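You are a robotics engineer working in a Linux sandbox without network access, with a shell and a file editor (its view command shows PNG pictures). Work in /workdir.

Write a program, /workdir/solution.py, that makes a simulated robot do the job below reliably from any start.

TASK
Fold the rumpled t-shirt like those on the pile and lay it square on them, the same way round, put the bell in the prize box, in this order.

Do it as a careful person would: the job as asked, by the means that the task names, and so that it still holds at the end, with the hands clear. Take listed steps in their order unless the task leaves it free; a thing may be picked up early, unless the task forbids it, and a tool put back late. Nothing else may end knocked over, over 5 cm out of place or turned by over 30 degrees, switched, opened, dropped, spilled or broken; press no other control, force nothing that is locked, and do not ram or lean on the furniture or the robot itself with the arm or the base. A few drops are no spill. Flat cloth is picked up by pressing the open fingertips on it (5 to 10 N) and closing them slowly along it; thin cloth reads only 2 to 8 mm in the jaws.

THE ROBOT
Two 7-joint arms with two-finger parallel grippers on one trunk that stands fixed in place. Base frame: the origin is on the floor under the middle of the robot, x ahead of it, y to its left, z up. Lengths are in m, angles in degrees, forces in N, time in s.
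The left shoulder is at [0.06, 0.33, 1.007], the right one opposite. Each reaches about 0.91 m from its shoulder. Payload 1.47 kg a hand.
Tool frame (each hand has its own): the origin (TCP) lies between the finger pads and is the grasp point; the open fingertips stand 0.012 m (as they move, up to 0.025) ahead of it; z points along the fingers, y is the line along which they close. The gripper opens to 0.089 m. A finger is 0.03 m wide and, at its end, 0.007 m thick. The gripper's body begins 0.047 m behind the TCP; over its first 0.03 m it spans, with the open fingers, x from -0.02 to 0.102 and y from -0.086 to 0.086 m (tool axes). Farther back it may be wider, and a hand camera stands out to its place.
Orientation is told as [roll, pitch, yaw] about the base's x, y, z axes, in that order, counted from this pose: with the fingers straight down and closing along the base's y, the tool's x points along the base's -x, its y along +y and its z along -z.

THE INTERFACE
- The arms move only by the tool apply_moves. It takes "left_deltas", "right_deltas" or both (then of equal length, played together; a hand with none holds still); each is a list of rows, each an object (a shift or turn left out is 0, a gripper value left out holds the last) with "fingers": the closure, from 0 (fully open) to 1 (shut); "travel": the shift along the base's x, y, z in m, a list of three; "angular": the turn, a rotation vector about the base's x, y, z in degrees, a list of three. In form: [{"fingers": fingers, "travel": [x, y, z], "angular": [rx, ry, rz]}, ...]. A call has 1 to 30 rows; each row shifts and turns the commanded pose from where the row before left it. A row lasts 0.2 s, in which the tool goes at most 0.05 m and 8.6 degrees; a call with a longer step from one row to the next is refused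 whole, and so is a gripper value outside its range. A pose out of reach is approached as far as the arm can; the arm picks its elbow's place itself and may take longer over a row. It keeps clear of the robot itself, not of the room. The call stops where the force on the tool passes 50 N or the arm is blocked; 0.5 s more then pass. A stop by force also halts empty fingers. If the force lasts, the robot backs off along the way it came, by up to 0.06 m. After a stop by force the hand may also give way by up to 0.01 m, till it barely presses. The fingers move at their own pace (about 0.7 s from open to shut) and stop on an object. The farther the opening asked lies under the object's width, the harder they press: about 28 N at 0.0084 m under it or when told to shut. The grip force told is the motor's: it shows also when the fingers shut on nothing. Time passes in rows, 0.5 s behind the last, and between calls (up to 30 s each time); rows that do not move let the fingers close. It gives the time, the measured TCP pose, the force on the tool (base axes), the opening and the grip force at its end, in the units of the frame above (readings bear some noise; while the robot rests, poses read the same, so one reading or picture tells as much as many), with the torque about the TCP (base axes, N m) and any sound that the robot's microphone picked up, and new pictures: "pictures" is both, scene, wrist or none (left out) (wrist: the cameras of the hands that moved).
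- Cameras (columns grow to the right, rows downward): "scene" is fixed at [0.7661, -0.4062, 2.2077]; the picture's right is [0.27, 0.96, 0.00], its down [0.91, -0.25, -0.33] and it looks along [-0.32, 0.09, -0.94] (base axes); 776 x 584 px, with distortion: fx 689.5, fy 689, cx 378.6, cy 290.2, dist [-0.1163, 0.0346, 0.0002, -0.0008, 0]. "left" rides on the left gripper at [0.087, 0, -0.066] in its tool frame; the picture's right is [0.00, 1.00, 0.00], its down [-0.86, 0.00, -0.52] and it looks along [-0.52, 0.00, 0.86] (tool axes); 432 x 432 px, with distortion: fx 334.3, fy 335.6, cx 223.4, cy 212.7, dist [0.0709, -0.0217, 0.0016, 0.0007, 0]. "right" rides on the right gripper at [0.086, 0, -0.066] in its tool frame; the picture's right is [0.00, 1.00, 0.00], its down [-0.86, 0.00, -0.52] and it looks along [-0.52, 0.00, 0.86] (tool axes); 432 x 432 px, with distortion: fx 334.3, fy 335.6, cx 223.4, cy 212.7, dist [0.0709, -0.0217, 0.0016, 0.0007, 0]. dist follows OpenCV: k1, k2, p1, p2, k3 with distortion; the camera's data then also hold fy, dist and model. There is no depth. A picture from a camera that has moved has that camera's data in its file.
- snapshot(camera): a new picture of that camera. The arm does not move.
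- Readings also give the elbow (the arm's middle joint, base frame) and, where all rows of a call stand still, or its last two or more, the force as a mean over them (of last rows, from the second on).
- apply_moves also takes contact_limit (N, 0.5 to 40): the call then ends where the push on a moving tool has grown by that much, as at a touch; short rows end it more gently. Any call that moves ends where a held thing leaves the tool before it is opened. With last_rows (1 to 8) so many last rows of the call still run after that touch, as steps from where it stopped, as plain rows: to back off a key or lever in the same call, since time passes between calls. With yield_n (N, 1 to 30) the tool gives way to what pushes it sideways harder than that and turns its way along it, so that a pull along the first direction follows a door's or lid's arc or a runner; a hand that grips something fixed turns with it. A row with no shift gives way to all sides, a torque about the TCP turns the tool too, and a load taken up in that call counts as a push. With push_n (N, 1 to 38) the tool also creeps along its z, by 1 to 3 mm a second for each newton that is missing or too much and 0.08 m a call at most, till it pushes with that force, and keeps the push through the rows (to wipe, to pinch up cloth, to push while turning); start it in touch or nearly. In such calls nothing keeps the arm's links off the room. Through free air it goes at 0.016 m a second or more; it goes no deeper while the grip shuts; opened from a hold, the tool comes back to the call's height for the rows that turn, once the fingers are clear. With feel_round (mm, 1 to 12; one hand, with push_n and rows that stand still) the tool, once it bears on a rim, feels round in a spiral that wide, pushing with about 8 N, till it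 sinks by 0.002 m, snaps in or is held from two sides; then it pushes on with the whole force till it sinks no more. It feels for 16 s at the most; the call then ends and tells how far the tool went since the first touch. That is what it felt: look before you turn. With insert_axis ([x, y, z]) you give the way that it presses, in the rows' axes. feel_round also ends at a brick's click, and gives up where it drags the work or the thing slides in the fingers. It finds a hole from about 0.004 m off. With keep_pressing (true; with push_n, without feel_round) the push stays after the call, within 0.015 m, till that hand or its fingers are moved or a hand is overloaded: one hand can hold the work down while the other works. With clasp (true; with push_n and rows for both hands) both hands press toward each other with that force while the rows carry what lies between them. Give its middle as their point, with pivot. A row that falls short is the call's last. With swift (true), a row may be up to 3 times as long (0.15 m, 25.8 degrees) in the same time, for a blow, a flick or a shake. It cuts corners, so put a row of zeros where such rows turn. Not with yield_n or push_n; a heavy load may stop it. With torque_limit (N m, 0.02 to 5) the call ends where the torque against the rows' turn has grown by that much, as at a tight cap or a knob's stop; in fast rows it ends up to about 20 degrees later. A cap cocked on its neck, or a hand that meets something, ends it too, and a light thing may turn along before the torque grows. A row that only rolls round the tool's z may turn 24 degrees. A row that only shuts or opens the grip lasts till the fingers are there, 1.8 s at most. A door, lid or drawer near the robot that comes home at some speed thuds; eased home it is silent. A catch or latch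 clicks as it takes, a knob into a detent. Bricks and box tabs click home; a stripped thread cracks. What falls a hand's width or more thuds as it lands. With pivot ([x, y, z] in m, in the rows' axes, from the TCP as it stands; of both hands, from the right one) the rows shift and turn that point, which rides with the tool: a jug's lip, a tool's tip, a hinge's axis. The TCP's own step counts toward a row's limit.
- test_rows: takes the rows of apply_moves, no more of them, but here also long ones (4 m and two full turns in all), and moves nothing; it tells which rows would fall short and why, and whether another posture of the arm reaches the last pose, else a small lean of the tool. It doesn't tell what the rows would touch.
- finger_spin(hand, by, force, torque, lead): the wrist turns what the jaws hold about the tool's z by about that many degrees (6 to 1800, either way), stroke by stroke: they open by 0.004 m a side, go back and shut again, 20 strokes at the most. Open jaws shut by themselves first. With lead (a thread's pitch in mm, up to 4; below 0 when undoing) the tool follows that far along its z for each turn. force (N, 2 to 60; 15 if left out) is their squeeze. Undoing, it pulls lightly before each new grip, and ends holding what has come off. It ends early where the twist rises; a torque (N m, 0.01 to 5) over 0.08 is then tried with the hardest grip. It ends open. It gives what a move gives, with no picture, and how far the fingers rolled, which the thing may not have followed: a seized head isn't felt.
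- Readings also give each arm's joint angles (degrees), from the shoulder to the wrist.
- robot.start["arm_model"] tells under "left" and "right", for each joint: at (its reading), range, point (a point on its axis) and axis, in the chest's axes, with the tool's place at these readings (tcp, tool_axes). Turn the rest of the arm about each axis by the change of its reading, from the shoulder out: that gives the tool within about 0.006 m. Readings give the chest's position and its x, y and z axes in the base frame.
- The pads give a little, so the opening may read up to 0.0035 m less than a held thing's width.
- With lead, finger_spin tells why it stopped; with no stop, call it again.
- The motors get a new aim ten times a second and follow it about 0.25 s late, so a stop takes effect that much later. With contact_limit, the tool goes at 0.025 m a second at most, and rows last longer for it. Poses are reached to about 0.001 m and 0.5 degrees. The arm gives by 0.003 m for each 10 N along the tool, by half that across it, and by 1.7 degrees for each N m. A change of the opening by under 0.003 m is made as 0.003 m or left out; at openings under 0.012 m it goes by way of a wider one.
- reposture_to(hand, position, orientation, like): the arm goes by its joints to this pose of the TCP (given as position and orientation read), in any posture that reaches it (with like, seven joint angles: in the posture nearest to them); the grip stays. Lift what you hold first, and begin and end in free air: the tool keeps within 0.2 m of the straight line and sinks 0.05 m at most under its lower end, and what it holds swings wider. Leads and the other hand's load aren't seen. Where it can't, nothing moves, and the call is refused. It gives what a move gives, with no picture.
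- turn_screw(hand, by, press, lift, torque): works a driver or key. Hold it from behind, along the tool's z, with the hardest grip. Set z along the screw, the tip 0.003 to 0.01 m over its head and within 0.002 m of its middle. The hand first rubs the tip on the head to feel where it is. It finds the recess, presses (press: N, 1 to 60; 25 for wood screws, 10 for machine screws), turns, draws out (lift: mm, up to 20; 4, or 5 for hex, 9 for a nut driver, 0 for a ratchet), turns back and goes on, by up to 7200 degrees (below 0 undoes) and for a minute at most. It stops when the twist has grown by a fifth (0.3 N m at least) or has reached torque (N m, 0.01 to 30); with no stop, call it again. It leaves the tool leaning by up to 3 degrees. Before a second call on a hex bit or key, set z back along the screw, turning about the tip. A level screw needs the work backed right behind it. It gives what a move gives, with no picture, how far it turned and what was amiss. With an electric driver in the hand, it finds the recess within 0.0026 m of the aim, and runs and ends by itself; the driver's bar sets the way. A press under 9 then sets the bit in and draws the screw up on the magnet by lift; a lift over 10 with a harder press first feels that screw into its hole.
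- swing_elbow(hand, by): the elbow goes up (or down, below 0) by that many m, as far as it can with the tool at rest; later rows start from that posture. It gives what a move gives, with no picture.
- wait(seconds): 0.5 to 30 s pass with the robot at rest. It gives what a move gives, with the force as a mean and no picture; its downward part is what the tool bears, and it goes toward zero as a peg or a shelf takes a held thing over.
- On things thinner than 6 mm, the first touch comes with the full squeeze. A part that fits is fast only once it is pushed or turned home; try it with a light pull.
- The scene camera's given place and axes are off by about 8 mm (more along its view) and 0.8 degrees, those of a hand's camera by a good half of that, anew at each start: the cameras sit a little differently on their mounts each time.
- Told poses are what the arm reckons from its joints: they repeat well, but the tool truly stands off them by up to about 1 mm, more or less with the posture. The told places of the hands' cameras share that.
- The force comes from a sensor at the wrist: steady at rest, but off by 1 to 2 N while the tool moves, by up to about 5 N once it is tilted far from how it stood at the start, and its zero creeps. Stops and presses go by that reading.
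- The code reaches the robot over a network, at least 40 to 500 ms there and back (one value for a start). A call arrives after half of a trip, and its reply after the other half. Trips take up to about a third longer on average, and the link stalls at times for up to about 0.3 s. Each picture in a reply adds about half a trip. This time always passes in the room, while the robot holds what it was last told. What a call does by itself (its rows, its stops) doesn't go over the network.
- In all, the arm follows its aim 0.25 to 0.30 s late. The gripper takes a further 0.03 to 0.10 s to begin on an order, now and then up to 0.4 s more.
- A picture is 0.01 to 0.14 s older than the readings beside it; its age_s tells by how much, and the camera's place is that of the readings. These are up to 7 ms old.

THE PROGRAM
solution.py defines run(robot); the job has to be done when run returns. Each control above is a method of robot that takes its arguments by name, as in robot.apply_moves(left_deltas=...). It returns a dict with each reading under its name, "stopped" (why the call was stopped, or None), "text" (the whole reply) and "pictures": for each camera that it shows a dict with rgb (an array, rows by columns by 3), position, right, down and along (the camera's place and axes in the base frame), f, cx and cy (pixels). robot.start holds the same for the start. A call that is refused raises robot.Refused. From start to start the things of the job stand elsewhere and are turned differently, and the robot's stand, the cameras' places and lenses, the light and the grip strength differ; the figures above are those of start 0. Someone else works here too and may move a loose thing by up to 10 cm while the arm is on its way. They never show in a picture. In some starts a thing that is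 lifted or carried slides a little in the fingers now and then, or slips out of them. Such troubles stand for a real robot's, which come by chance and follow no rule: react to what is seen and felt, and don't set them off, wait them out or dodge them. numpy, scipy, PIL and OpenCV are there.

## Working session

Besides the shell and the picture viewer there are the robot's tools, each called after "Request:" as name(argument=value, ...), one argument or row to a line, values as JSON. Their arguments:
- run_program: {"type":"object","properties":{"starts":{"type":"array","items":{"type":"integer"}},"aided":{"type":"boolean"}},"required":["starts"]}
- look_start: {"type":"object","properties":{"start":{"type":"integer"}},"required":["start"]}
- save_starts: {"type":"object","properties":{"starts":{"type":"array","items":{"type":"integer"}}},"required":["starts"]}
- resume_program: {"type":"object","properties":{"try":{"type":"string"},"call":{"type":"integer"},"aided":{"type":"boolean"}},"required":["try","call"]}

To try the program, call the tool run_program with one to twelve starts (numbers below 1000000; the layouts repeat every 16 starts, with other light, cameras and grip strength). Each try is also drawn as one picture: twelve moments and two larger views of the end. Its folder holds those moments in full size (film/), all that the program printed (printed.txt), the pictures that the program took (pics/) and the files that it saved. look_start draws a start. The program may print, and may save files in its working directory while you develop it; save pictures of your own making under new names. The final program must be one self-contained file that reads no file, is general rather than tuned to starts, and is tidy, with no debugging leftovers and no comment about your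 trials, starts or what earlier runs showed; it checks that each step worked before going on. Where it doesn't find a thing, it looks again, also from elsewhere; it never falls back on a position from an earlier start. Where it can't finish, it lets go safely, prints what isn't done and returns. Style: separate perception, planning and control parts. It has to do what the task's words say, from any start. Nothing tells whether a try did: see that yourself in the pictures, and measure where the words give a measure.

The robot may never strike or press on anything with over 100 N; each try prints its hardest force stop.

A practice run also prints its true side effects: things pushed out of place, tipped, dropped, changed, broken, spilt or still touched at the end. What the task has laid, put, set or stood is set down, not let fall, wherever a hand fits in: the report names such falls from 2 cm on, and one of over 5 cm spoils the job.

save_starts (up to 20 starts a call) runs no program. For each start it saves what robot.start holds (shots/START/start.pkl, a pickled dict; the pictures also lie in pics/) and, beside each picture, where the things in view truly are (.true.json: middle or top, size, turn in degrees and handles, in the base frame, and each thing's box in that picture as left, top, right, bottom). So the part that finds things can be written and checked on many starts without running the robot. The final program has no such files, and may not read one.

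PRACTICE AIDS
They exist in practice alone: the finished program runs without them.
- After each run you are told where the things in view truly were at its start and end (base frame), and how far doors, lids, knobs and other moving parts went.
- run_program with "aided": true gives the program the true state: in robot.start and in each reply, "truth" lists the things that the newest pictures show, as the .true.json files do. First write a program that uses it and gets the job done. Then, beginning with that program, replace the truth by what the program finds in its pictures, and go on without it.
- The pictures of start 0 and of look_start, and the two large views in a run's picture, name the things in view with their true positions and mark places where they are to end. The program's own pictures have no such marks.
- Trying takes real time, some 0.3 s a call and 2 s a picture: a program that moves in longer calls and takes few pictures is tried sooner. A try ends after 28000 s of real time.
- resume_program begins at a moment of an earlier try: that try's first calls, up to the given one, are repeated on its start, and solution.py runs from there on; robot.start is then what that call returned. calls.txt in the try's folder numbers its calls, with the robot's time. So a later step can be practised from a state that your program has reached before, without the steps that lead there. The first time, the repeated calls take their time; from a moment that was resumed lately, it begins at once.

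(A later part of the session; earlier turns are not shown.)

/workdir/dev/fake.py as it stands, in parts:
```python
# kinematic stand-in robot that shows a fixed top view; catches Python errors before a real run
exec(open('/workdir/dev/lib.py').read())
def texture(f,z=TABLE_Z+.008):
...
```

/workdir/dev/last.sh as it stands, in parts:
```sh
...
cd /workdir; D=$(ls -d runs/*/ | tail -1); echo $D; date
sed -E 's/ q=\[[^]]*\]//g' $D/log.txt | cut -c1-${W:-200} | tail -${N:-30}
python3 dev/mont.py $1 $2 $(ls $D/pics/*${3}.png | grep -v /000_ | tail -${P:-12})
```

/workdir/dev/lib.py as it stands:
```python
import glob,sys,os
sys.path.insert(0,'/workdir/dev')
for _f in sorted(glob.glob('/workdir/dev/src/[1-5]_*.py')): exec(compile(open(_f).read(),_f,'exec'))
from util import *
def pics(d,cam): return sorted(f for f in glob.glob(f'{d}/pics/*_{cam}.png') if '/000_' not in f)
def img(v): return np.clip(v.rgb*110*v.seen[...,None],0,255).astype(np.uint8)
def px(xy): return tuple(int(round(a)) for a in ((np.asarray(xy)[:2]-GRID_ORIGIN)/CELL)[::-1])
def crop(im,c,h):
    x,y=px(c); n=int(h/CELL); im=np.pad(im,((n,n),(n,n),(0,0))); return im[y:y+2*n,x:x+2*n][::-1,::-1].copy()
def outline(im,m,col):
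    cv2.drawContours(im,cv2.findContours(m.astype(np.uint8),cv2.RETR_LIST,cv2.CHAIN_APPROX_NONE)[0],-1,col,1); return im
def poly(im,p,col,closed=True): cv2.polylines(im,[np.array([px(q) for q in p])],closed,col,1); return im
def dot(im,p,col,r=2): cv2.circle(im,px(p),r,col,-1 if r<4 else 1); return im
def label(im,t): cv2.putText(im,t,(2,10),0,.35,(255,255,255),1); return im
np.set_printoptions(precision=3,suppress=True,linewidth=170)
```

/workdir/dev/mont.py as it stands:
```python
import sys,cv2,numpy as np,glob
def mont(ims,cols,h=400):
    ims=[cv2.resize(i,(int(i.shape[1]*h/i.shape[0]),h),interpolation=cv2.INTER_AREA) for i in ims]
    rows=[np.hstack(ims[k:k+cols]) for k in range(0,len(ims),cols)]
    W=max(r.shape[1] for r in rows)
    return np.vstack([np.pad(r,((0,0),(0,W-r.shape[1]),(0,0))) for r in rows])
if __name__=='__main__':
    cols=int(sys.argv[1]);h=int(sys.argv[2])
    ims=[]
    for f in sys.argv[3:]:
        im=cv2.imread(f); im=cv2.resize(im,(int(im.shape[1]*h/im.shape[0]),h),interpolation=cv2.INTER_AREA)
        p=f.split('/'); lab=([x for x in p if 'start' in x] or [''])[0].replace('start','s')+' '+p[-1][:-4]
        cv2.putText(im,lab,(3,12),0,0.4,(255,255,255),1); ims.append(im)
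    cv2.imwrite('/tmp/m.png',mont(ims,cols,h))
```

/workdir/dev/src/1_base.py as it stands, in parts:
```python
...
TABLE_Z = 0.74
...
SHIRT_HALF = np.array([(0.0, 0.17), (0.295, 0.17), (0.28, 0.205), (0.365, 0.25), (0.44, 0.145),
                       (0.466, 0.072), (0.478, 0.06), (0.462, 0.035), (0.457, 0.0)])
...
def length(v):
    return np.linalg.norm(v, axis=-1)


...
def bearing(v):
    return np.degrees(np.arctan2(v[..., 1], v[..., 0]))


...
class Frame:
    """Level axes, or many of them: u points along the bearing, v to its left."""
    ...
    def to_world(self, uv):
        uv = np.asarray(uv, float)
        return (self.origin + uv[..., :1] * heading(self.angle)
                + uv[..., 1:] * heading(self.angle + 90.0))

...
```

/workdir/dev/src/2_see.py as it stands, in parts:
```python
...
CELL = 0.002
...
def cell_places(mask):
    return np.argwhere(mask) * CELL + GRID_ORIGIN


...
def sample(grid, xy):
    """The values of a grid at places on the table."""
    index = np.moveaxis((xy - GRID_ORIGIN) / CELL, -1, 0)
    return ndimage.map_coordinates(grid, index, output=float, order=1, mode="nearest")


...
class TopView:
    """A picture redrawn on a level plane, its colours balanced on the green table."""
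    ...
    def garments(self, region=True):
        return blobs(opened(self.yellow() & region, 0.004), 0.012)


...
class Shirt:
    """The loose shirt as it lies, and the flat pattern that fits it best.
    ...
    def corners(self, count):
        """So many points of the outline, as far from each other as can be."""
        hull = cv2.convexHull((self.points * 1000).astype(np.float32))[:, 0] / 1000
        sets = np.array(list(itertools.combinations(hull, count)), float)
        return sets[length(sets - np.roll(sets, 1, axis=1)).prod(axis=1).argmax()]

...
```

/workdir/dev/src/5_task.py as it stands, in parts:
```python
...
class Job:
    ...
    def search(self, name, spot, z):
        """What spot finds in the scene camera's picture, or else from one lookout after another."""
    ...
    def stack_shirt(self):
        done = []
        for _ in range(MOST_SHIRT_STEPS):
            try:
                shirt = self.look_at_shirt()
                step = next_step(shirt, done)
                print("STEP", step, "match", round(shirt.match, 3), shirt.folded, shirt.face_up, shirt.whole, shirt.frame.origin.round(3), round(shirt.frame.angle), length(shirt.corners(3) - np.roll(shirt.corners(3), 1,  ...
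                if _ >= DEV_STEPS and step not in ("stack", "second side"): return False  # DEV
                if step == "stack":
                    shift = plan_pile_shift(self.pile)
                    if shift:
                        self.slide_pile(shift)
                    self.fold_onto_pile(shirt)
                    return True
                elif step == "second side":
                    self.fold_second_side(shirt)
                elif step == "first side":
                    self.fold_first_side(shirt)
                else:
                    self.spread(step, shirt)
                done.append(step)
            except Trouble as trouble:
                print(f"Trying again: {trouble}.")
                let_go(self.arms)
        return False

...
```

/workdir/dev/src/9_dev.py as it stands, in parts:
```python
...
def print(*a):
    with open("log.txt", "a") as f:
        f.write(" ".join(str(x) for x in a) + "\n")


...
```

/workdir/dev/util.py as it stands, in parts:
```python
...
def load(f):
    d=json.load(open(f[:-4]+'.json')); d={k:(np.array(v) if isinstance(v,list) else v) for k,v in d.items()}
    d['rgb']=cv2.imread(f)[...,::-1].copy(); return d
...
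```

```bash
cd /workdir/runs/015_start10; ls . pics film | head -90 | tr '\n' ' '; grep -n "STEP\|TRUTH\|hold\|pile\b" log.txt | cut -c1-420 | tail -22; cat printed.txt | tail -5
```

```text
.: calls.txt film film.png log.txt pics printed.txt solution.py  film: 00_0s.png 01_15s.png 02_37s.png 03_62s.png 04_89s.png 05_117s.png 06_149s.png 07_182s.png 08_237s.png 09_298s.png 10_343s.png 11_372s.png  pics: 000_left.json 000_left.png 000_right.json 000_right.png 000_scene.json 000_scene.png 005_scene.json 005_scene.png 007_right.json 007_right.png 009_right.json 009_right.png 010_right.json 010_right.png 013_scene.json 013_scene.png 015_left.json 015_left.png 018_left.json 018_left.png 020_left.json 020_left.png 035_left.json 035_left.png 037_left.json 037_left.png 055_left.json 055_left.png 074_left.json 074_left.png 077_left.json 077_left.png 092_left.json 092_left.png 094_left.json 094_left.png 109_left.json 109_left.png 111_left.json 111_left.png 128_left.json 128_left.png 141_left.json 141_left.png 149_right.json 149_right.png 166_right.json 166_right.png 173_right.json 173_right.png 175_scene.json 175_scene.png 176_scene.json 176_scene.png 178_right.json 178_right.png 180_right.json 180_right.png 182_right.json 182_right.png 193_right.json 193_right.png 195_scene.json 195_scene.png 165:  [126] fold_onto_pile>carry_out>lift_and_lay>move t=306 rt=7 | l [0.811,-0.167,1.062] [93,-27,-64] w=5.9 F=[2.0,1.7,0.2] q=[41,57,-16,51,-2,7,119] | r [0.817,-0.283,1.06] [93,30,-40] w=6.3 F=[1.4,-2.8,-0.2] q=[-44,47,63,74,-9,42,-104] 
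166:  [127] fold_onto_pile>carry_out>lift_and_lay>move t=311 rt=68 | l [0.538,-0.182,0.818] [93,-12,-40] w=5.9 F=[2.0,1.3,0.2] q=[89,46,-43,105,0,8,152] | r [0.543,-0.294,0.819] [93,30,-40] w=6.3 F=[2.0,-2.9,0.3] q=[-90,47,74,151,-14,-4,-119] 
167:  [128] fold_onto_pile>carry_out>lift_and_lay>set_opening t=312 rt=16 | l [0.538,-0.181,0.818] [93,-12,-40] w=28.1 F=[1.7,1.1,0.1] q=[89,46,-43,105,0,8,152] | r [0.543,-0.294,0.819] [93,30,-40] w=28.4 F=[1.8,-2.7,0.1] q=[-90,47,74,151,-14,-4,-119] 
168:  [129] fold_onto_pile>carry_out>lift_and_lay>move t=314 rt=10 | l [0.498,-0.184,0.835] [93,-12,-40] w=28.1 F=[1.5,1.1,0.6] q=[98,43,-49,110,0,9,155] | r [0.504,-0.296,0.835] [93,30,-40] w=28.4 F=[1.6,-2.7,-0.1] q=[-103,46,83,158,-16,-2,-118] 
170:  [131] fold_onto_pile>carry_out>lift_and_lay>park>straighten_elbow t=321 rt=4 | l [0.23,0.692,1.078] [65,0,0] w=28.1 F=[0.1,0.4,0.1] q=[-65,-15,0,110,0,84,0] 
171:  [132] fold_onto_pile>carry_out>lift_and_lay>park>straighten_elbow t=324 rt=4 | r [0.23,-0.692,1.077] [-65,0,0] w=28.4 F=[0.0,-0.3,-0.4] q=[-60,-15,-4,111,-1,84,1] 
172:  [133] fold_onto_pile>look>travel>move t=327 rt=3 | r [0.555,-0.248,1.118] [9,31,0] w=88.8 F=[0.7,-0.8,-0.3] q=[-24,-24,28,121,17,50,-12] 
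174:      TRUTH {'corners': [[0.528, -0.148, 0.819], [0.534, -0.326, 0.818], [0.746, -0.34, 0.805], [0.739, -0.124, 0.802]], 'top_z': 0.836, 'own_corners': [[0.742, -0.188, 0.805], [0.766, -0.301, 0.809], [0.697, -0.208, 0.813], [0.705, -0.269, 0.816]], 'lies_open': 0.27, 'neck': [0.752, -0.241, 0.804]}
175:  [135] slide_pile>slide_board>travel>move t=329 rt=3 | r [0.639,-0.081,0.909] [93,-10,1] w=88.8 F=[-0.5,0.6,-1.4] q=[8,42,32,66,-29,83,-54] 
176:  [136] slide_pile_home>slide_pile>slide_board>move t=331 rt=2 | r [0.64,-0.082,0.764] [93,-10,0] w=88.8 F=[0.0,0.6,-0.7] q=[8,50,28,78,-33,64,-49] 
177:  [137] slide_pile_home>slide_pile>slide_board>feel t=333 rt=2 | r [0.639,-0.082,0.735] [93,-10,0] w=88.8 F=[-0.4,0.5,-1.0] q=[8,52,26,78,-34,62,-48] 
178:  [138] slide_pile_home>slide_pile>slide_board>move t=337 rt=13 | r [0.64,-0.147,0.735] [93,-10,0] w=88.8 F=[-0.1,0.2,-0.9] q=[0,48,27,87,-36,58,-51] 
179:  [139] slide_pile>look>travel>move t=340 rt=4 | r [0.542,-0.312,1.217] [3,31,0] w=88.8 F=[0.3,-0.2,-0.9] q=[-32,-24,25,105,15,66,-11] 
181:      TRUTH {'corners': [[0.53, -0.219, 0.819], [0.536, -0.397, 0.817], [0.749, -0.409, 0.804], [0.74, -0.193, 0.802]], 'top_z': 0.836, 'own_corners': [[0.744, -0.257, 0.805], [0.768, -0.369, 0.809], [0.698, -0.278, 0.813], [0.707, -0.338, 0.816]], 'lies_open': 0.27, 'neck': [0.754, -0.31, 0.804]}
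182:   pile Pile(frame=Frame(origin=array([ 0.64824817, -0.30584296]), angle=3.2704880237579346), size=array([0.26088869, 0.2308805 ]), board=Frame(origin=array([ 0.65042798, -0.30448975]), angle=3.2704880237579346), board_size=array([0.276121 , 0.2542139]))
185:      TRUTH {'corners': [[0.53, -0.219, 0.819], [0.536, -0.397, 0.817], [0.749, -0.409, 0.804], [0.74, -0.193, 0.802]], 'top_z': 0.836, 'own_corners': [[0.744, -0.257, 0.805], [0.768, -0.369, 0.809], [0.698, -0.278, 0.813], [0.707, -0.338, 0.816]], 'lies_open': 0.27, 'neck': [0.754, -0.31, 0.804]}
187:      TRUTH {'corners': [[0.53, -0.219, 0.819], [0.536, -0.397, 0.817], [0.749, -0.409, 0.804], [0.74, -0.193, 0.802]], 'top_z': 0.836, 'own_corners': [[0.744, -0.257, 0.805], [0.768, -0.369, 0.809], [0.698, -0.278, 0.813], [0.707, -0.338, 0.816]], 'lies_open': 0.27, 'neck': [0.754, -0.31, 0.804]}
190:      TRUTH {'corners': [[0.53, -0.219, 0.819], [0.536, -0.397, 0.817], [0.749, -0.409, 0.804], [0.74, -0.193, 0.802]], 'top_z': 0.836, 'own_corners': [[0.744, -0.257, 0.805], [0.768, -0.369, 0.809], [0.698, -0.278, 0.813], [0.707, -0.338, 0.816]], 'lies_open': 0.27, 'neck': [0.754, -0.31, 0.804]}
193:      TRUTH {'corners': [[0.53, -0.219, 0.819], [0.536, -0.397, 0.817], [0.749, -0.409, 0.804], [0.74, -0.193, 0.802]], 'top_z': 0.836, 'own_corners': [[0.744, -0.257, 0.805], [0.768, -0.369, 0.809], [0.698, -0.278, 0.813], [0.707, -0.338, 0.816]], 'lies_open': 0.27, 'neck': [0.754, -0.31, 0.804]}
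197:      TRUTH {'corners': [[0.53, -0.219, 0.819], [0.536, -0.397, 0.817], [0.749, -0.409, 0.804], [0.74, -0.193, 0.802]], 'top_z': 0.836, 'own_corners': [[0.744, -0.257, 0.805], [0.768, -0.369, 0.809], [0.698, -0.278, 0.813], [0.707, -0.338, 0.816]], 'lies_open': 0.27, 'neck': [0.754, -0.31, 0.804]}
209:      TRUTH {'corners': [[0.53, -0.219, 0.819], [0.536, -0.397, 0.817], [0.749, -0.409, 0.804], [0.74, -0.193, 0.802]], 'top_z': 0.836, 'own_corners': [[0.744, -0.257, 0.805], [0.768, -0.369, 0.809], [0.698, -0.278, 0.813], [0.707, -0.338, 0.816]], 'lies_open': 0.27, 'neck': [0.754, -0.31, 0.804]}
212:      TRUTH {'corners': [[0.53, -0.219, 0.819], [0.536, -0.397, 0.817], [0.749, -0.409, 0.804], [0.74, -0.193, 0.802]], 'top_z': 0.836, 'own_corners': [[0.744, -0.257, 0.805], [0.768, -0.369, 0.809], [0.698, -0.278, 0.813], [0.707, -0.338, 0.816]], 'lies_open': 0.27, 'neck': [0.754, -0.31, 0.804]}
```

```bash
cd /workdir/runs/015_start10/pics; python3 /workdir/dev/mont.py 5 380 020_left.png 037_left.png 055_left.png 077_left.png 094_left.png 111_left.png 128_left.png 141_left.png 166_right.png 173_right.png
```

```text
(no output)
```

View /tmp/m.png

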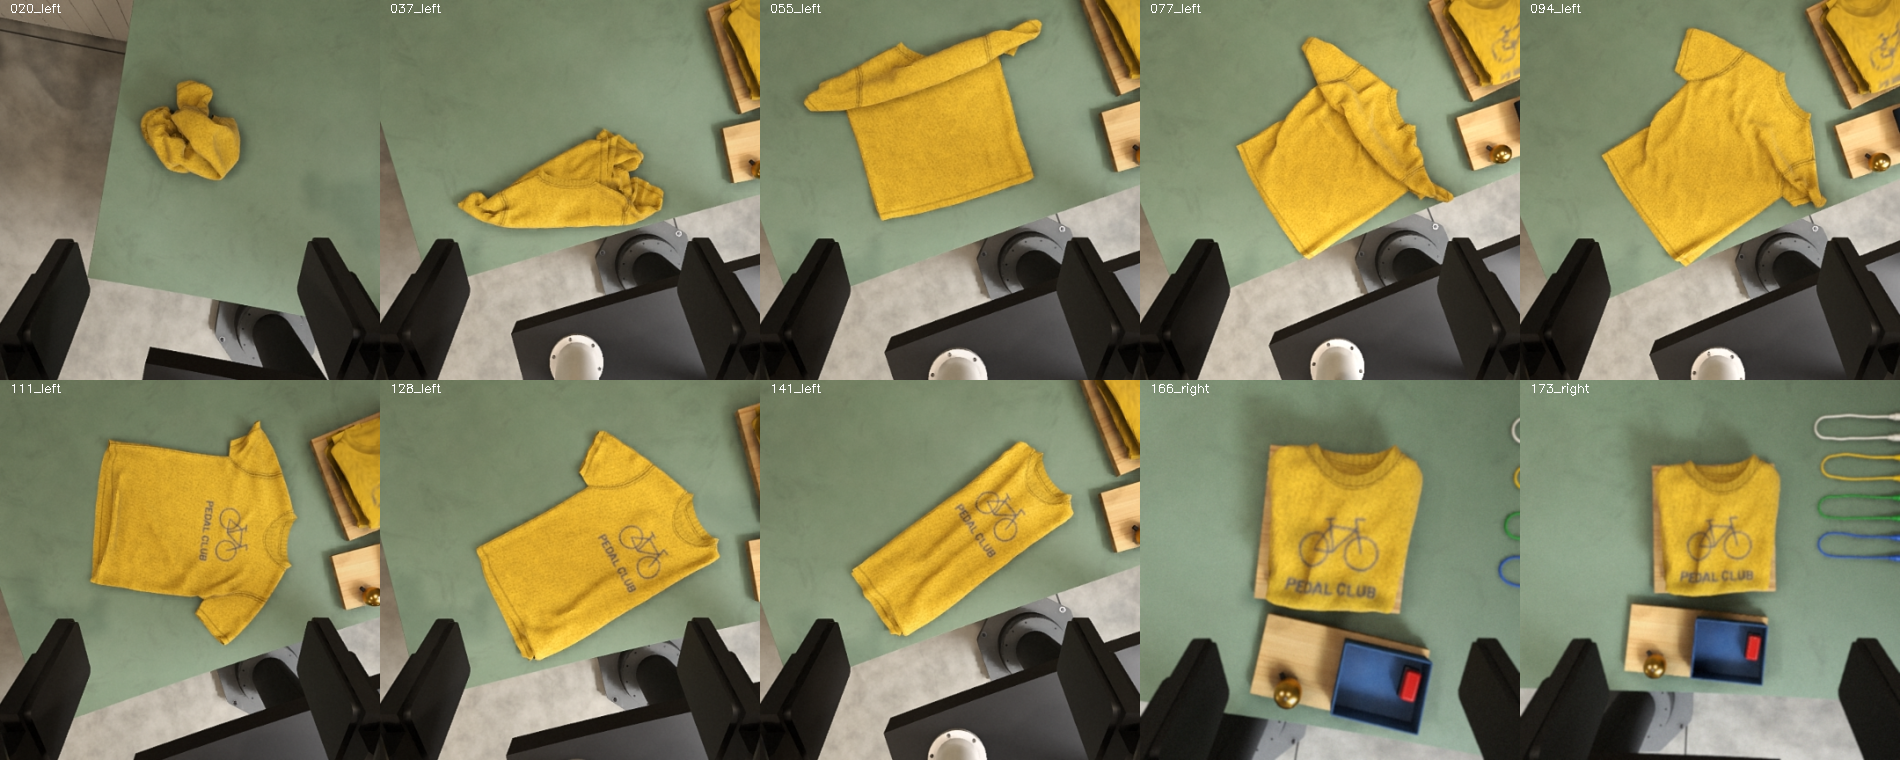

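View /workdir/runs/015_start10/film.png

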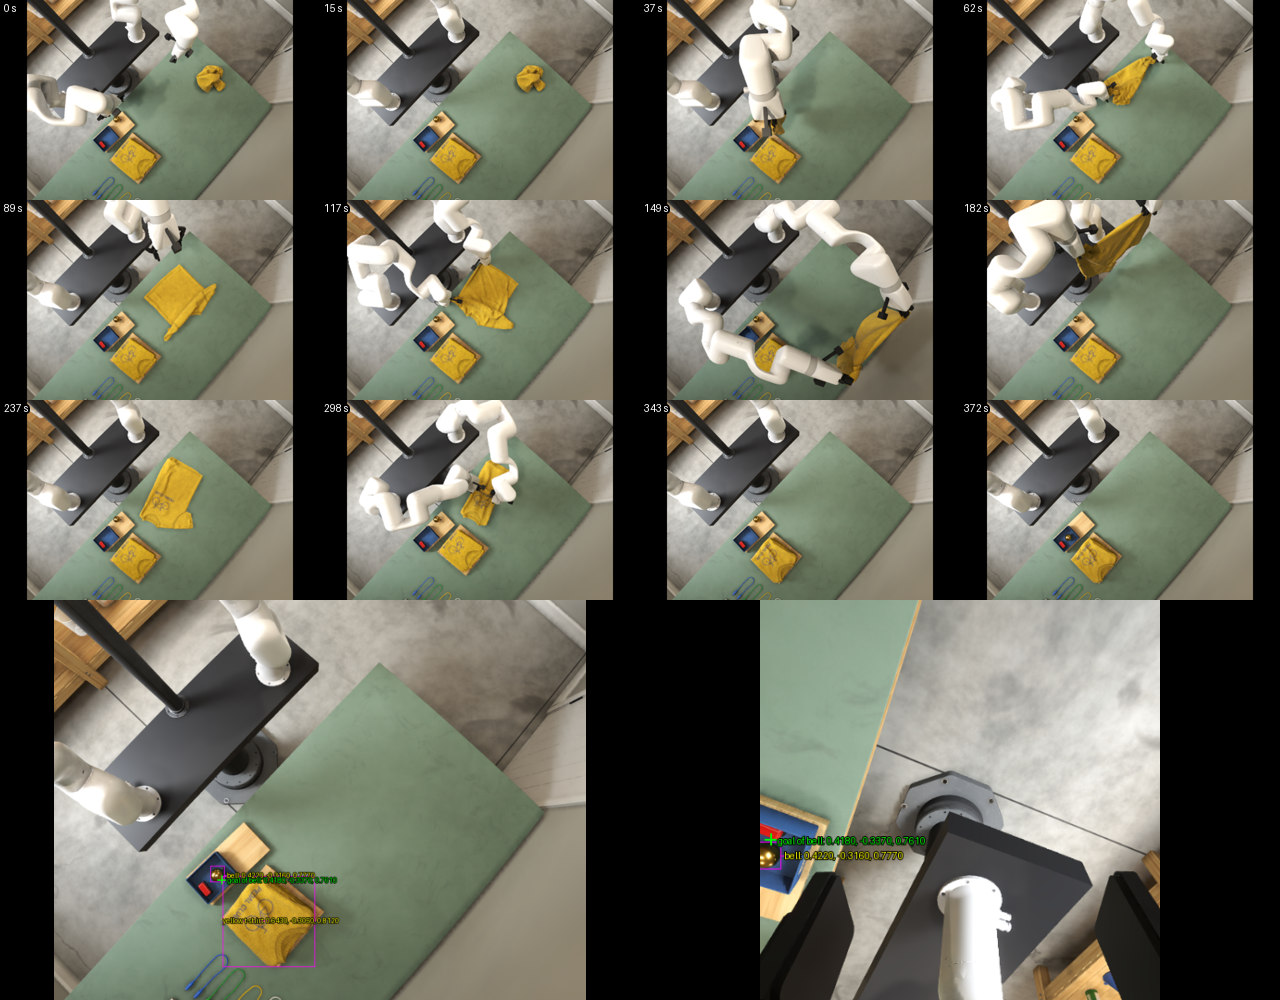

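```bash
cd /workdir/dev; cat > rv.py <<'E'
# rv.py RUN [h] [first] [starts...]: per start, the view on which each step was decided + short log
exec(open('/workdir/dev/lib.py').read())
import re
run=sys.argv[1]; h=int(sys.argv[2]) if len(sys.argv)>2 else 220; first=int(sys.argv[3]) if len(sys.argv)>3 else 1
rows=[]
for d in sorted(glob.glob(f'/workdir/runs/{run}_*'),key=lambda d:int(d.split('start')[1])):
    n=d.split('start')[1]
    if sys.argv[4:] and n not in sys.argv[4:]: continue
    L=open(d+'/log.txt').read().split('\n')
    P=[f for f in sorted(glob.glob(d+'/pics/*.png')) if '/000_' not in f]; k=-1
    out=[]; F=[]
    for l in L:
        if '] snapshot' in l: k+=1
        if l.startswith(('STEP','VERDICT')):
            m=re.match(r'STEP (.*) match (\S+)',l); t=''.join(w[0] for w in m[1].split())+':'+m[2][1:4] if m else '<'+l[8:150]+'>'
            out.append(t); F.append((P[k],t[:9]))
        elif l and not l.startswith(' '):
            t='<'+l.replace('Trying again: ','')[:90]+'>'
            if t not in out[-3:]: out.append(t)
    T=re.findall(r' t=(\d+)',' '.join(L))
    print(n,f'(L{int(n)%16})',' '.join(out),'sim',T[-1])
    ims=[]
    for f,t in F[first:][:1900//h]:
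        v=TopView(load(f),TABLE_Z+.008,'scene' not in f); g=v.garments()
        c=min((cell_places(m).mean(0) for m in g),key=lambda c:length(c-v.eye[:2]-[.07,0])) if g else v.eye[:2]
        ims.append(label(cv2.resize(crop(img(v),c,.34),(h,h),interpolation=cv2.INTER_AREA)[...,::-1].copy(),f's{n} '+os.path.basename(f)[:5]+' '+t))
    if ims: rows.append(np.hstack(ims))
W=max(r.shape[1] for r in rows); cv2.imwrite('/tmp/m.png',np.vstack([np.pad(r,((0,0),(0,W-r.shape[1]),(0,0))) for r in rows]))
E
python3 rv.py 015 200 1 0 1 2 3 4 7 12; grep -h STEP ../runs/015_start{3,7,12}/log.txt | cut -c1-120; cat util.py
```

```text
0 (L0) boe:.30 bte:.70 bos:.78 <the left hand fell short of its aim.> bte:.49 boe:.74 bte:.62 bte:.82 boe:.79 <END real 1396> sim 267
1 (L1) boe:.32 bte:.65 bos:.75 <the left hand fell short of its aim.> bte:.55 bos:.79 bos:.83 boe:.81 bte:.72 <END real 1373> sim 315
2 (L2) boe:.31 bte:.68 bos:.71 <the left hand fell short of its aim.> bte:.51 boe:.73 bte:.66 bos:.76 fs:.91 <END real 1371> sim 301
3 (L3) boe:.32 bte:.66 bte:.71 <the left hand fell short of its aim.> <Withdrawing the hands: the left hand fell short of its aim.> bos:.73 bte:.44 <the left hand fell short of its aim.> <Withdrawing the hands: the left hand fell short of its aim.> bte:.78 bos:.73 <the left hand fell short of its aim.> bte:.44 <END real 1529> sim 333
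4 (L4) boe:.32 bte:.57 bos:.77 fs:.87 <a move was stopped (stopped in row 12 (left hand): the arm was blocked (arm near the other> <Withdrawing the hands: the left hand fell short of its aim.> boe:.80 bte:.69 <the left hand holds no cloth.> bte:.81 <the left hand fell short of its aim.> <Withdrawing the hands: the left hand fell short of its aim.> <Traceback (most recent call last):> <<run_path>.Trouble: the left hand fell short of its aim> <END real 1337> sim 382
7 (L7) boe:.30 bte:.70 <the left hand fell short of its aim.> bte:.70 <Withdrawing the hands: the left hand fell short of its aim.> bte:.71 bte:.72 boe:.72 bte:.61 <the left hand fell short of its aim.> <Withdrawing the hands: the left hand fell short of its aim.> bte:.73 <END real 1408> sim 306
12 (L12) boe:.30 bte:.60 <the left hand fell short of its aim.> <Withdrawing the hands: the left hand fell short of its aim.> bte:.72 bte:.67 <the left hand fell short of its aim.> <Withdrawing the hands: the left hand fell short of its aim.> <Withdrawing the hands: the right hand fell short of its aim.> bte:.76 <the left hand fell short of its aim.> <Withdrawing the hands: the left hand fell short of its aim.> bte:.76 bte:.76 <the right hand holds no cloth.> bte:.57 <END real 1273> sim 302
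STEP by one end match 0.323 (1, -1) False True [0.48  0.104] 66 [0.164 0.215 0.203]
STEP by two ends match 0.66 (1, -1) False True [0.521 0.402] -108 [0.417 0.434 0.199]
STEP by two ends match 0.719 (-1,) False True [ 0.633 -0.193] 90 [0.487 0.517 0.295]
STEP by one side match 0.73 (-1,) False True [0.691 0.295] -114 [0.59  0.511 0.363]
STEP by two ends match 0.443 (1, -1) False True [ 0.822 -0.214] 127 [0.325 0.127 0.364]
STEP by two ends match 0.786 (1, -1) False True [ 0.609 -0.171] 81 [0.47  0.39  0.305]
STEP by one side match 0.734 (-1,) False True [0.697 0.282] -115 [0.578 0.51  0.357]
STEP by two ends match 0.44 (1, -1) True True [ 0.769 -0.251] 121 [0.271 0.179 0.402]
STEP by one end match 0.307 (1, -1) False True [0.628 0.133] 47 [0.165 0.201 0.197]
STEP by two ends match 0.706 (1, -1) False True [0.492 0.409] -98 [0.32  0.447 0.267]
STEP by two ends match 0.709 (1,) True True [0.635 0.34 ] -91 [0.549 0.484 0.323]
STEP by two ends match 0.717 (1,) True True [0.643 0.354] -91 [0.561 0.473 0.316]
STEP by two ends match 0.72 (1,) True True [0.637 0.35 ] -91 [0.565 0.473 0.317]
STEP by one end match 0.72 (1,) True True [0.643 0.353] -92 [0.556 0.495 0.31 ]
STEP by two ends match 0.619 (1, -1) True True [ 0.665 -0.187] 109 [0.553 0.267 0.344]
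STEP by two ends match 0.731 (1,) True True [0.641 0.345] -90 [0.57  0.48  0.339]
STEP by one end match 0.306 (1, -1) False True [0.424 0.371] 19 [0.158 0.206 0.198]
STEP by two ends match 0.604 (1, -1) False True [0.444 0.06 ] 96 [0.44  0.376 0.201]
STEP by two ends match 0.722 (1,) False True [0.608 0.436] -90 [0.496 0.321 0.448]
STEP by two ends match 0.673 (-1,) True True [ 0.602 -0.029] 89 [0.542 0.498 0.366]
STEP by two ends match 0.761 (1,) False True [0.615 0.459] -91 [0.572 0.514 0.353]
STEP by two ends match 0.767 (1,) False True [0.614 0.452] -90 [0.57  0.518 0.344]
STEP by two ends match 0.76 (1,) False True [0.622 0.455] -92 [0.571 0.519 0.342]
STEP by two ends match 0.574 (1, -1) False True [0.704 0.435] -184 [0.487 0.369 0.209]
import json,cv2,numpy as np,glob,pickle
from mont import mont
def load(f):
    d=json.load(open(f[:-4]+'.json')); d={k:(np.array(v) if isinstance(v,list) else v) for k,v in d.items()}
    d['rgb']=cv2.imread(f)[...,::-1].copy(); return d
def show(ims,cols,h=400,f='/tmp/m.png'):
    cv2.imwrite(f,mont([np.ascontiguousarray(i[...,::-1]) for i in ims],cols,h))
def start(i): return pickle.load(open(f'/workdir/shots/{i}/start.pkl','rb'))
def truth(i):
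    T={}
    for c in ['scene','left','right']:
        for t in json.load(open(f'/workdir/shots/{i}/pics/000_{c}.true.json'))['things']:
            n=t['name']
            if n.startswith('folded'): n='top' if t['centre'][2]>0.78 else 'lower'
            T[n]=t
    return T
def grid(o,box,res,step=0.05):
    o=o.copy()
    for x in np.arange(np.ceil(box[0]/step)*step,box[1],step):
        r=int(round((x-box[0])/res)); o[min(r,o.shape[0]-1),::4]=255; cv2.putText(o,f'{x:.2f}',(0,r-2),0,.35,(255,255,255),1)
    for y in np.arange(np.ceil(box[2]/step)*step,box[3],step):
        c=int(round((y-box[2])/res)); o[::4,min(c,o.shape[1]-1)]=255; cv2.putText(o,f'{y:.2f}',(c+1,10),0,.35,(255,255,255),1)
    return o
```

View /tmp/m.png

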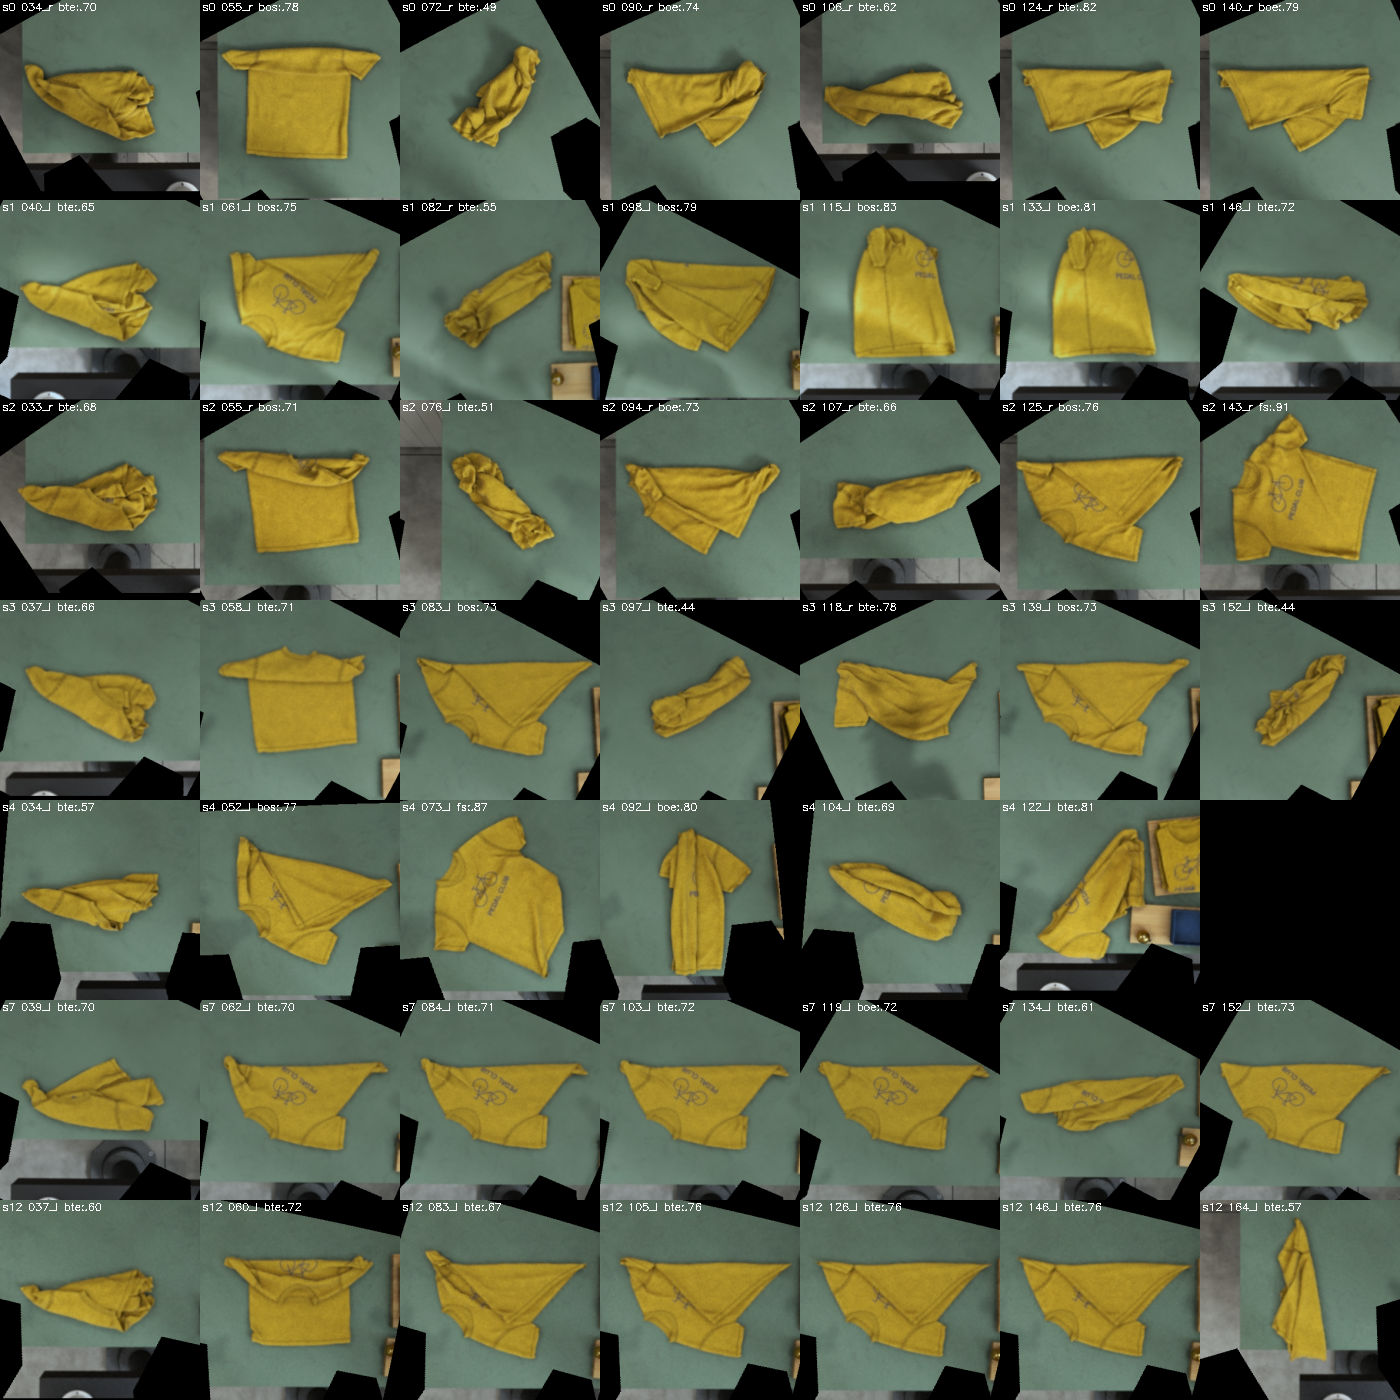

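```bash
cd /workdir/runs; grep -A9 "STEP first side" 015_start4/log.txt | cut -c1-420; grep -B3 "holds no cloth" 015_start{4,12}/log.txt | cut -c1-330; grep -h "pull_taut" 015_*/log.txt | cut -c1-260 | head -12
```

```text
STEP first side match 0.877 () True True [0.412 0.153] 61 [0.521 0.391 0.549]
  [57] carry_out>park>travel>move t=133 rt=5 | l [0.23,0.692,1.078] [65,0,0] w=88.8 F=[0.3,-0.4,-0.2] q=[-56,-15,-7,110,-2,85,2] 
   hold 14.8 {'right': [[0.36, 0.22, 0.74, 62.27, 0.0, 0.0], [0.25, 0.1, 1.1, 0.0, -0.0, -0.0], [0.25, 0.48, 0.75, 0.0, 6.56, 28.97]], 'left': [[0.54, 0.58, 0.74, 62.27, 0.0, 0.0], [0.69, 0.1, 1.1, 0.0, 12.63, -4.62], [0.69, 0.48, 0.75, 0.0, -0.0, -0.0]]}
  [58] lift_and_lay>pinch>travel>move t=138 rt=4 | l [0.543,0.58,0.911] [62,0,0] w=35.6 F=[0.1,-0.3,0.4] q=[-39,16,13,102,-4,62,38] | r [0.356,0.218,0.91] [62,0,0] w=35.6 F=[0.0,-0.3,0.0] q=[31,40,46,78,-29,74,15] 
  [59] carry_out>lift_and_lay>pinch>move t=140 rt=6 | l [0.544,0.579,0.752] [62,0,0] w=35.6 F=[0.4,0.1,0.2] q=[-37,30,10,111,-8,40,40] | r [0.352,0.22,0.752] [62,0,0] w=35.6 F=[0.0,-0.1,-0.1] q=[32,51,40,86,-37,56,21] 
  [60] fold_first_side>carry_out>lift_and_lay>pinch t=144 rt=20 | l [0.546,0.579,0.743] [62,0,0] w=3.6 F=[0.9,-0.1,5.6] q=[-36,31,10,111,-8,39,40] | r [0.352,0.223,0.745] [63,0,0] w=3.6 F=[-0.5,0.5,7.0] q=[33,52,40,86,-37,56,20] 
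  [61] fold_first_side>carry_out>lift_and_lay>move t=149 rt=44 | l [0.691,0.103,1.096] [0,12,-5] w=3.6 F=[-0.4,0.2,0.0] q=[4,36,32,50,-20,85,28] | r [0.252,0.1,1.094] [0,0,0] w=3.6 F=[0.5,-0.2,-0.4] q=[20,-1,45,93,1,88,65] 
  [62] fold_first_side>carry_out>lift_and_lay>move t=153 rt=28 | l [0.69,0.326,0.882] [0,4,-1] w=3.6 F=[-0.1,1.0,-1.2] q=[-10,31,13,86,-6,59,4] | r [0.25,0.322,0.881] [0,2,10] w=3.6 F=[0.5,-0.4,-2.6] q=[46,42,39,79,-30,58,90] stopped in row 12 (left hand): the arm was blocked (arm near the other arm); the commanded pose is now the measured one
      >> stops so far: 1
Trying again: a move was stopped (stopped in row 12 (left hand): the arm was blocked (arm near the other arm); the commanded pose is now the measured one).
015_start4/log.txt-      >> stops so far: 1
015_start4/log.txt-  [87] spread>carry_out>lift_and_lay>move t=222 rt=37 | l [0.729,0.541,0.752] [75,0,0] w=0.0 F=[0.5,0.0,0.2] q=[-16,61,-2,54,2,64,57] | r [0.6,0.06,0.752] [75,0,0] w=4.8 F=[0.1,-0.5,1.3] q=[20,55,26,71,-24,60,-27] 
015_start4/log.txt-      >> stops so far: 1
015_start4/log.txt:Trying again: the left hand holds no cloth.
--
015_start12/log.txt-  [121] spread>carry_out>lift_and_lay>move t=280 rt=45 | l [0.284,0.473,1.125] [90,0,0] w=3.5 F=[0.0,-0.3,-0.3] q=[-18,-38,-8,120,-5,99,64] | r [0.285,-0.072,1.125] [90,0,0] w=7.2 F=[-0.1,0.3,-0.4] q=[-1,-31,34,110,17,97,-60] 
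015_start12/log.txt-  [122] carry_out>lift_and_lay>pull_taut>feel t=282 rt=16 | l [0.283,0.492,1.124] [90,0,0] w=3.5 F=[0.1,-0.1,-0.3] q=[-18,-37,-10,119,-6,98,62] | r [0.286,-0.091,1.125] [90,0,0] w=0.0 F=[0.0,-0.1,0.1] q=[0,-33,30,112,17,97,-62] stopped in row 6 (right hand): the force on the tool changed by as much as was ask
015_start12/log.txt-  [123] spread>carry_out>lift_and_lay>move t=285 rt=40 | l [0.691,0.487,0.753] [90,0,0] w=3.5 F=[-0.2,-0.1,0.1] q=[-11,48,-4,78,3,54,74] | r [0.69,-0.087,0.752] [90,0,0] w=0.0 F=[0.0,-0.2,-0.4] q=[6,57,24,67,-23,61,-58] 
015_start12/log.txt:Trying again: the right hand holds no cloth.
  [33] carry_out>lift_and_lay>pull_taut>feel t=70 rt=22 | l [0.283,0.192,1.126] [-90,0,0] w=4.0 F=[0.5,-2.0,-0.4] q=[-4,-42,20,119,13,101,-76] | r [0.283,-0.342,1.127] [90,0,0] w=4.0 F=[0.1,1.5,-0.3] q=[-4,-45,1,123,0,102,-93] stopped in row 10 (right hand): t
  [60] carry_out>lift_and_lay>pull_taut>feel t=143 rt=29 | l [0.284,0.157,1.125] [-90,0,0] w=4.9 F=[0.5,-0.7,-0.3] q=[-2,-39,23,117,14,100,-71] | r [0.282,-0.305,1.124] [-90,6,0] w=4.3 F=[0.1,0.4,-0.2] q=[-12,-46,13,123,4,102,88] 
  [87] carry_out>lift_and_lay>pull_taut>feel t=211 rt=18 | l [0.282,0.178,1.127] [-90,0,0] w=7.2 F=[0.2,-2.0,-0.2] q=[0,-40,20,118,13,101,-73] | r [0.282,-0.328,1.126] [90,0,0] w=4.3 F=[0.0,1.2,-0.6] q=[-5,-45,3,123,2,102,-93] stopped in row 8 (right hand): th
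  [102] carry_out>lift_and_lay>pull_taut>feel t=248 rt=15 | l [0.284,0.182,1.125] [-90,0,0] w=6.5 F=[0.3,-1.9,-0.1] q=[0,-41,19,119,12,100,-73] | r [0.283,-0.33,1.123] [90,0,1] w=4.9 F=[0.1,1.3,-0.4] q=[-32,-48,16,123,11,104,-109] stopped in row 5 (left hand):
  [36] carry_out>lift_and_lay>pull_taut>feel t=87 rt=27 | l [0.284,0.348,1.127] [90,0,0] w=4.0 F=[-0.3,-1.6,-0.2] q=[-51,-52,21,122,17,107,57] | r [0.282,-0.15,1.125] [90,0,0] w=6.4 F=[-0.4,1.5,-0.6] q=[6,-37,20,117,12,99,-66] stopped in row 9 (left hand): the
  [66] carry_out>lift_and_lay>pull_taut>feel t=178 rt=27 | l [0.284,0.351,1.125] [-90,-1,0] w=6.4 F=[0.0,-1.7,-0.8] q=[-22,-46,9,124,6,102,-105] | r [0.284,-0.152,1.124] [-30,10,0] w=2.0 F=[-0.2,1.3,-1.1] q=[4,-43,25,120,9,94,54] stopped in row 11 (right hand)
  [78] carry_out>lift_and_lay>pull_taut>feel t=214 rt=12 | l [0.838,0.261,1.246] [-90,4,51] w=3.2 F=[0.0,-1.5,-0.5] q=[-16,35,40,50,-31,50,-76] | r [0.838,-0.062,1.245] [30,60,-18] w=2.4 F=[-0.2,2.5,-0.6] q=[3,37,29,53,-26,32,-10] stopped in row 5 (left hand):
  [92] carry_out>lift_and_lay>pull_taut>feel t=256 rt=12 | l [0.838,0.314,1.246] [-90,2,50] w=4.0 F=[0.2,-0.6,0.0] q=[-12,32,24,50,-17,50,-83] | r [0.837,-0.015,1.246] [90,20,-64] w=4.4 F=[0.3,1.5,-0.8] q=[11,38,20,53,-21,25,-71] stopped in row 5 (left hand): 
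  [36] carry_out>lift_and_lay>pull_taut>feel t=71 rt=21 | l [0.309,0.431,1.126] [90,0,0] w=6.9 F=[0.2,-1.8,-0.4] q=[-29,-37,4,119,2,98,65] | r [0.309,-0.084,1.127] [90,-1,0] w=3.6 F=[-0.2,1.8,-0.2] q=[8,-25,26,108,11,96,-57] stopped in row 9 (right hand): the 
  [49] carry_out>lift_and_lay>pull_taut>feel t=112 rt=20 | l [0.863,0.307,1.246] [-90,3,56] w=3.6 F=[1.7,0.0,0.4] q=[-21,39,45,50,-36,44,-76] | r [0.864,-0.058,1.244] [30,69,-26] w=5.3 F=[1.9,-1.3,-2.4] q=[-133,-53,113,50,82,34,-63] stopped in row 8 (right han
  [65] carry_out>lift_and_lay>pull_taut>feel t=151 rt=15 | l [0.888,0.314,1.248] [-89,2,62] w=4.0 F=[2.2,0.1,0.1] q=[-3,37,8,50,-6,32,-88] | r [0.888,-0.066,1.246] [89,19,-80] w=5.3 F=[2.1,-2.4,-2.8] q=[0,49,32,48,-55,9,-54] stopped in row 6 (left hand): the f
  [79] carry_out>lift_and_lay>pull_taut>feel t=183 rt=11 | l [0.353,0.414,1.247] [75,0,0] w=3.6 F=[-0.1,-1.2,-0.4] q=[-34,-20,12,84,4,116,54] | r [0.258,0.058,1.246] [75,1,0] w=6.3 F=[0.2,0.8,-0.3] q=[11,14,70,56,-15,118,-2] stopped in row 5 (left hand): the f
```

```bash
cd /workdir/dev; cat >> lib.py <<'E'
import re
def steps(run):
    """(start, picture file, step name) for every decision of a run"""
    for d in sorted(glob.glob(f'/workdir/runs/{run}_*'),key=lambda d:int(d.split('start')[1])):
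        P=[f for f in sorted(glob.glob(d+'/pics/*.png'),key=lambda f:int(os.path.basename(f).split('_')[0])) if '/000_' not in f]; k=-1
        for l in open(d+'/log.txt'):
            if '] snapshot' in l: k+=1
            if l.startswith('STEP'): yield int(d.split('start')[1]),P[k],l
def shirt_of(f,l):
    v=TopView(load(f),TABLE_Z+.008); o=np.array(re.search(r'\[ *(\S+) +(\S+) *\] (\S+)',l).groups(),float); c=Frame(o[:2],o[2]).to_world((.24,0))
    return v,Shirt(v,min(v.garments(),key=lambda m:length(cell_places(m).mean(0)-c)))
E
cat > /tmp/t.py <<'E'
exec(open('/workdir/dev/lib.py').read())
def stray(S,c): return np.abs(sample(S.depth,np.linspace(c[:-1],c[1:],8)))
for n,f,l in steps('015'):
    v,S=shirt_of(f,l)
    if S.match<.6: continue
    hull = cv2.convexHull((S.points * 1000).astype(np.float32))[:, 0] / 1000
    R=[]
    for a,b in itertools.permutations(hull.astype(float),2):
        w=length(b-a)
        if .3<w<.4:
            s=stray(S,Frame((a+b)/2,bearing(b-a)+90).to_world([(.14,w/2),(0,w/2),(0,0),(0,-w/2),(.14,-w/2)])); R.append((np.sqrt((s**2).mean()),s.max(),w))
    top=np.r_[SHIRT_HALF[4:],SHIRT_HALF[-2:3:-1]*[1,-1]]
    print(n,f.split('/')[-1][:3],np.array(min(R)),round(S.match,2),S.folded,stray(S,S.frame.to_world(top)).max().round(3) if S.match>.8 else '',np.sort(length(S.corners(3)-np.roll(S.corners(3),1,0))), round(len(S.points)*CELL**2,3))
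E
python3 /tmp/t.py
```

```text
0 034 [0.019 0.046 0.305] 0.71 (1, -1)  [0.217 0.372 0.483] 0.069
0 055 [0.007 0.012 0.326] 0.78 ()  [0.362 0.53  0.541] 0.137
0 090 [0.025 0.047 0.393] 0.75 (1, -1)  [0.295 0.386 0.462] 0.08
0 106 [0.019 0.046 0.378] 0.63 (1, -1)  [0.188 0.407 0.444] 0.056
0 124 [0.019 0.052 0.392] 0.82 (1, -1) 0.054 [0.34  0.381 0.502] 0.09
0 140 [0.025 0.059 0.35 ] 0.8 (1, -1)  [0.357 0.388 0.508] 0.091
1 040 [0.017 0.048 0.368] 0.66 (1, -1)  [0.25  0.394 0.434] 0.069
1 061 [0.023 0.059 0.396] 0.75 (1,)  [0.397 0.5   0.508] 0.125
1 098 [0.02  0.05  0.306] 0.79 (1,)  [0.319 0.449 0.498] 0.111
1 115 [0.007 0.017 0.322] 0.84 (1,) 0.051 [0.332 0.444 0.491] 0.119
1 133 [0.006 0.015 0.336] 0.81 (1,) 0.056 [0.342 0.433 0.485] 0.118
1 146 [0.022 0.058 0.382] 0.72 (1, -1)  [0.246 0.326 0.457] 0.065
2 033 [0.025 0.047 0.303] 0.68 (1, -1)  [0.236 0.333 0.458] 0.063
2 055 [0.007 0.011 0.34 ] 0.72 (-1,)  [0.356 0.482 0.506] 0.116
2 094 [0.02  0.047 0.334] 0.73 (1, -1)  [0.383 0.397 0.514] 0.093
2 107 [0.018 0.043 0.389] 0.67 (1, -1)  [0.268 0.285 0.503] 0.061
2 125 [0.019 0.038 0.362] 0.77 (1,)  [0.379 0.52  0.56 ] 0.123
2 143 [0.006 0.015 0.311] 0.91 () 0.024 [0.414 0.516 0.54 ] 0.162
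3 037 [0.016 0.041 0.309] 0.66 (1, -1)  [0.198 0.419 0.434] 0.061
3 058 [0.008 0.013 0.33 ] 0.72 (-1,)  [0.295 0.486 0.518] 0.117
3 083 [0.031 0.08  0.325] 0.73 (-1,)  [0.361 0.511 0.59 ] 0.114
3 118 [0.016 0.044 0.381] 0.79 (1, -1)  [0.302 0.391 0.47 ] 0.086
3 139 [0.029 0.068 0.351] 0.73 (-1,)  [0.353 0.513 0.578] 0.11
4 052 [0.027 0.06  0.362] 0.77 (1,)  [0.358 0.507 0.532] 0.117
4 073 [0.018 0.043 0.392] 0.88 () 0.013 [0.391 0.523 0.548] 0.156
4 092 [0.023 0.049 0.396] 0.8 (1, -1) 0.055 [0.27  0.427 0.476] 0.09
4 104 [0.018 0.054 0.349] 0.7 (1, -1)  [0.235 0.284 0.466] 0.062
4 122 [0.019 0.06  0.398] 0.82 (1, -1) 0.058 [0.236 0.434 0.488] 0.08
7 039 [0.015 0.039 0.327] 0.71 (1, -1)  [0.265 0.321 0.448] 0.068
7 062 [0.028 0.071 0.313] 0.71 (1,)  [0.33  0.471 0.551] 0.098
7 084 [0.028 0.072 0.314] 0.72 (1,)  [0.313 0.48  0.559] 0.098
7 103 [0.028 0.072 0.335] 0.72 (1,)  [0.316 0.474 0.565] 0.099
7 119 [0.027 0.073 0.318] 0.72 (1,)  [0.313 0.491 0.556] 0.099
7 134 [0.023 0.058 0.338] 0.62 (1, -1)  [0.265 0.347 0.551] 0.061
7 152 [0.015 0.044 0.303] 0.73 (1,)  [0.336 0.486 0.57 ] 0.103
10 037 [0.017 0.042 0.311] 0.66 (1, -1)  [0.225 0.378 0.464] 0.062
10 055 [0.007 0.012 0.329] 0.69 (-1,)  [0.328 0.503 0.52 ] 0.119
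10 077 [0.011 0.019 0.301] 0.75 ()  [0.374 0.494 0.501] 0.126
10 094 [0.009 0.014 0.308] 0.91 () 0.025 [0.378 0.506 0.529] 0.156
10 111 [0.008 0.014 0.326] 0.94 () 0.014 [0.375 0.502 0.516] 0.162
10 128 [0.018 0.044 0.326] 0.95 (-1,) 0.052 [0.363 0.464 0.498] 0.13
10 141 [0.022 0.049 0.399] 0.95 (1, -1) 0.051 [0.187 0.453 0.485] 0.086
12 037 [0.022 0.07  0.376] 0.6 (1, -1)  [0.198 0.378 0.437] 0.054
12 060 [0.011 0.018 0.322] 0.72 (1,)  [0.326 0.444 0.496] 0.103
12 083 [0.027 0.067 0.317] 0.67 (-1,)  [0.363 0.503 0.54 ] 0.103
12 105 [0.029 0.078 0.324] 0.76 (1,)  [0.356 0.513 0.572] 0.11
12 126 [0.018 0.059 0.31 ] 0.77 (1,)  [0.341 0.518 0.568] 0.109
12 146 [0.015 0.046 0.316] 0.76 (1,)  [0.348 0.518 0.575] 0.109
```

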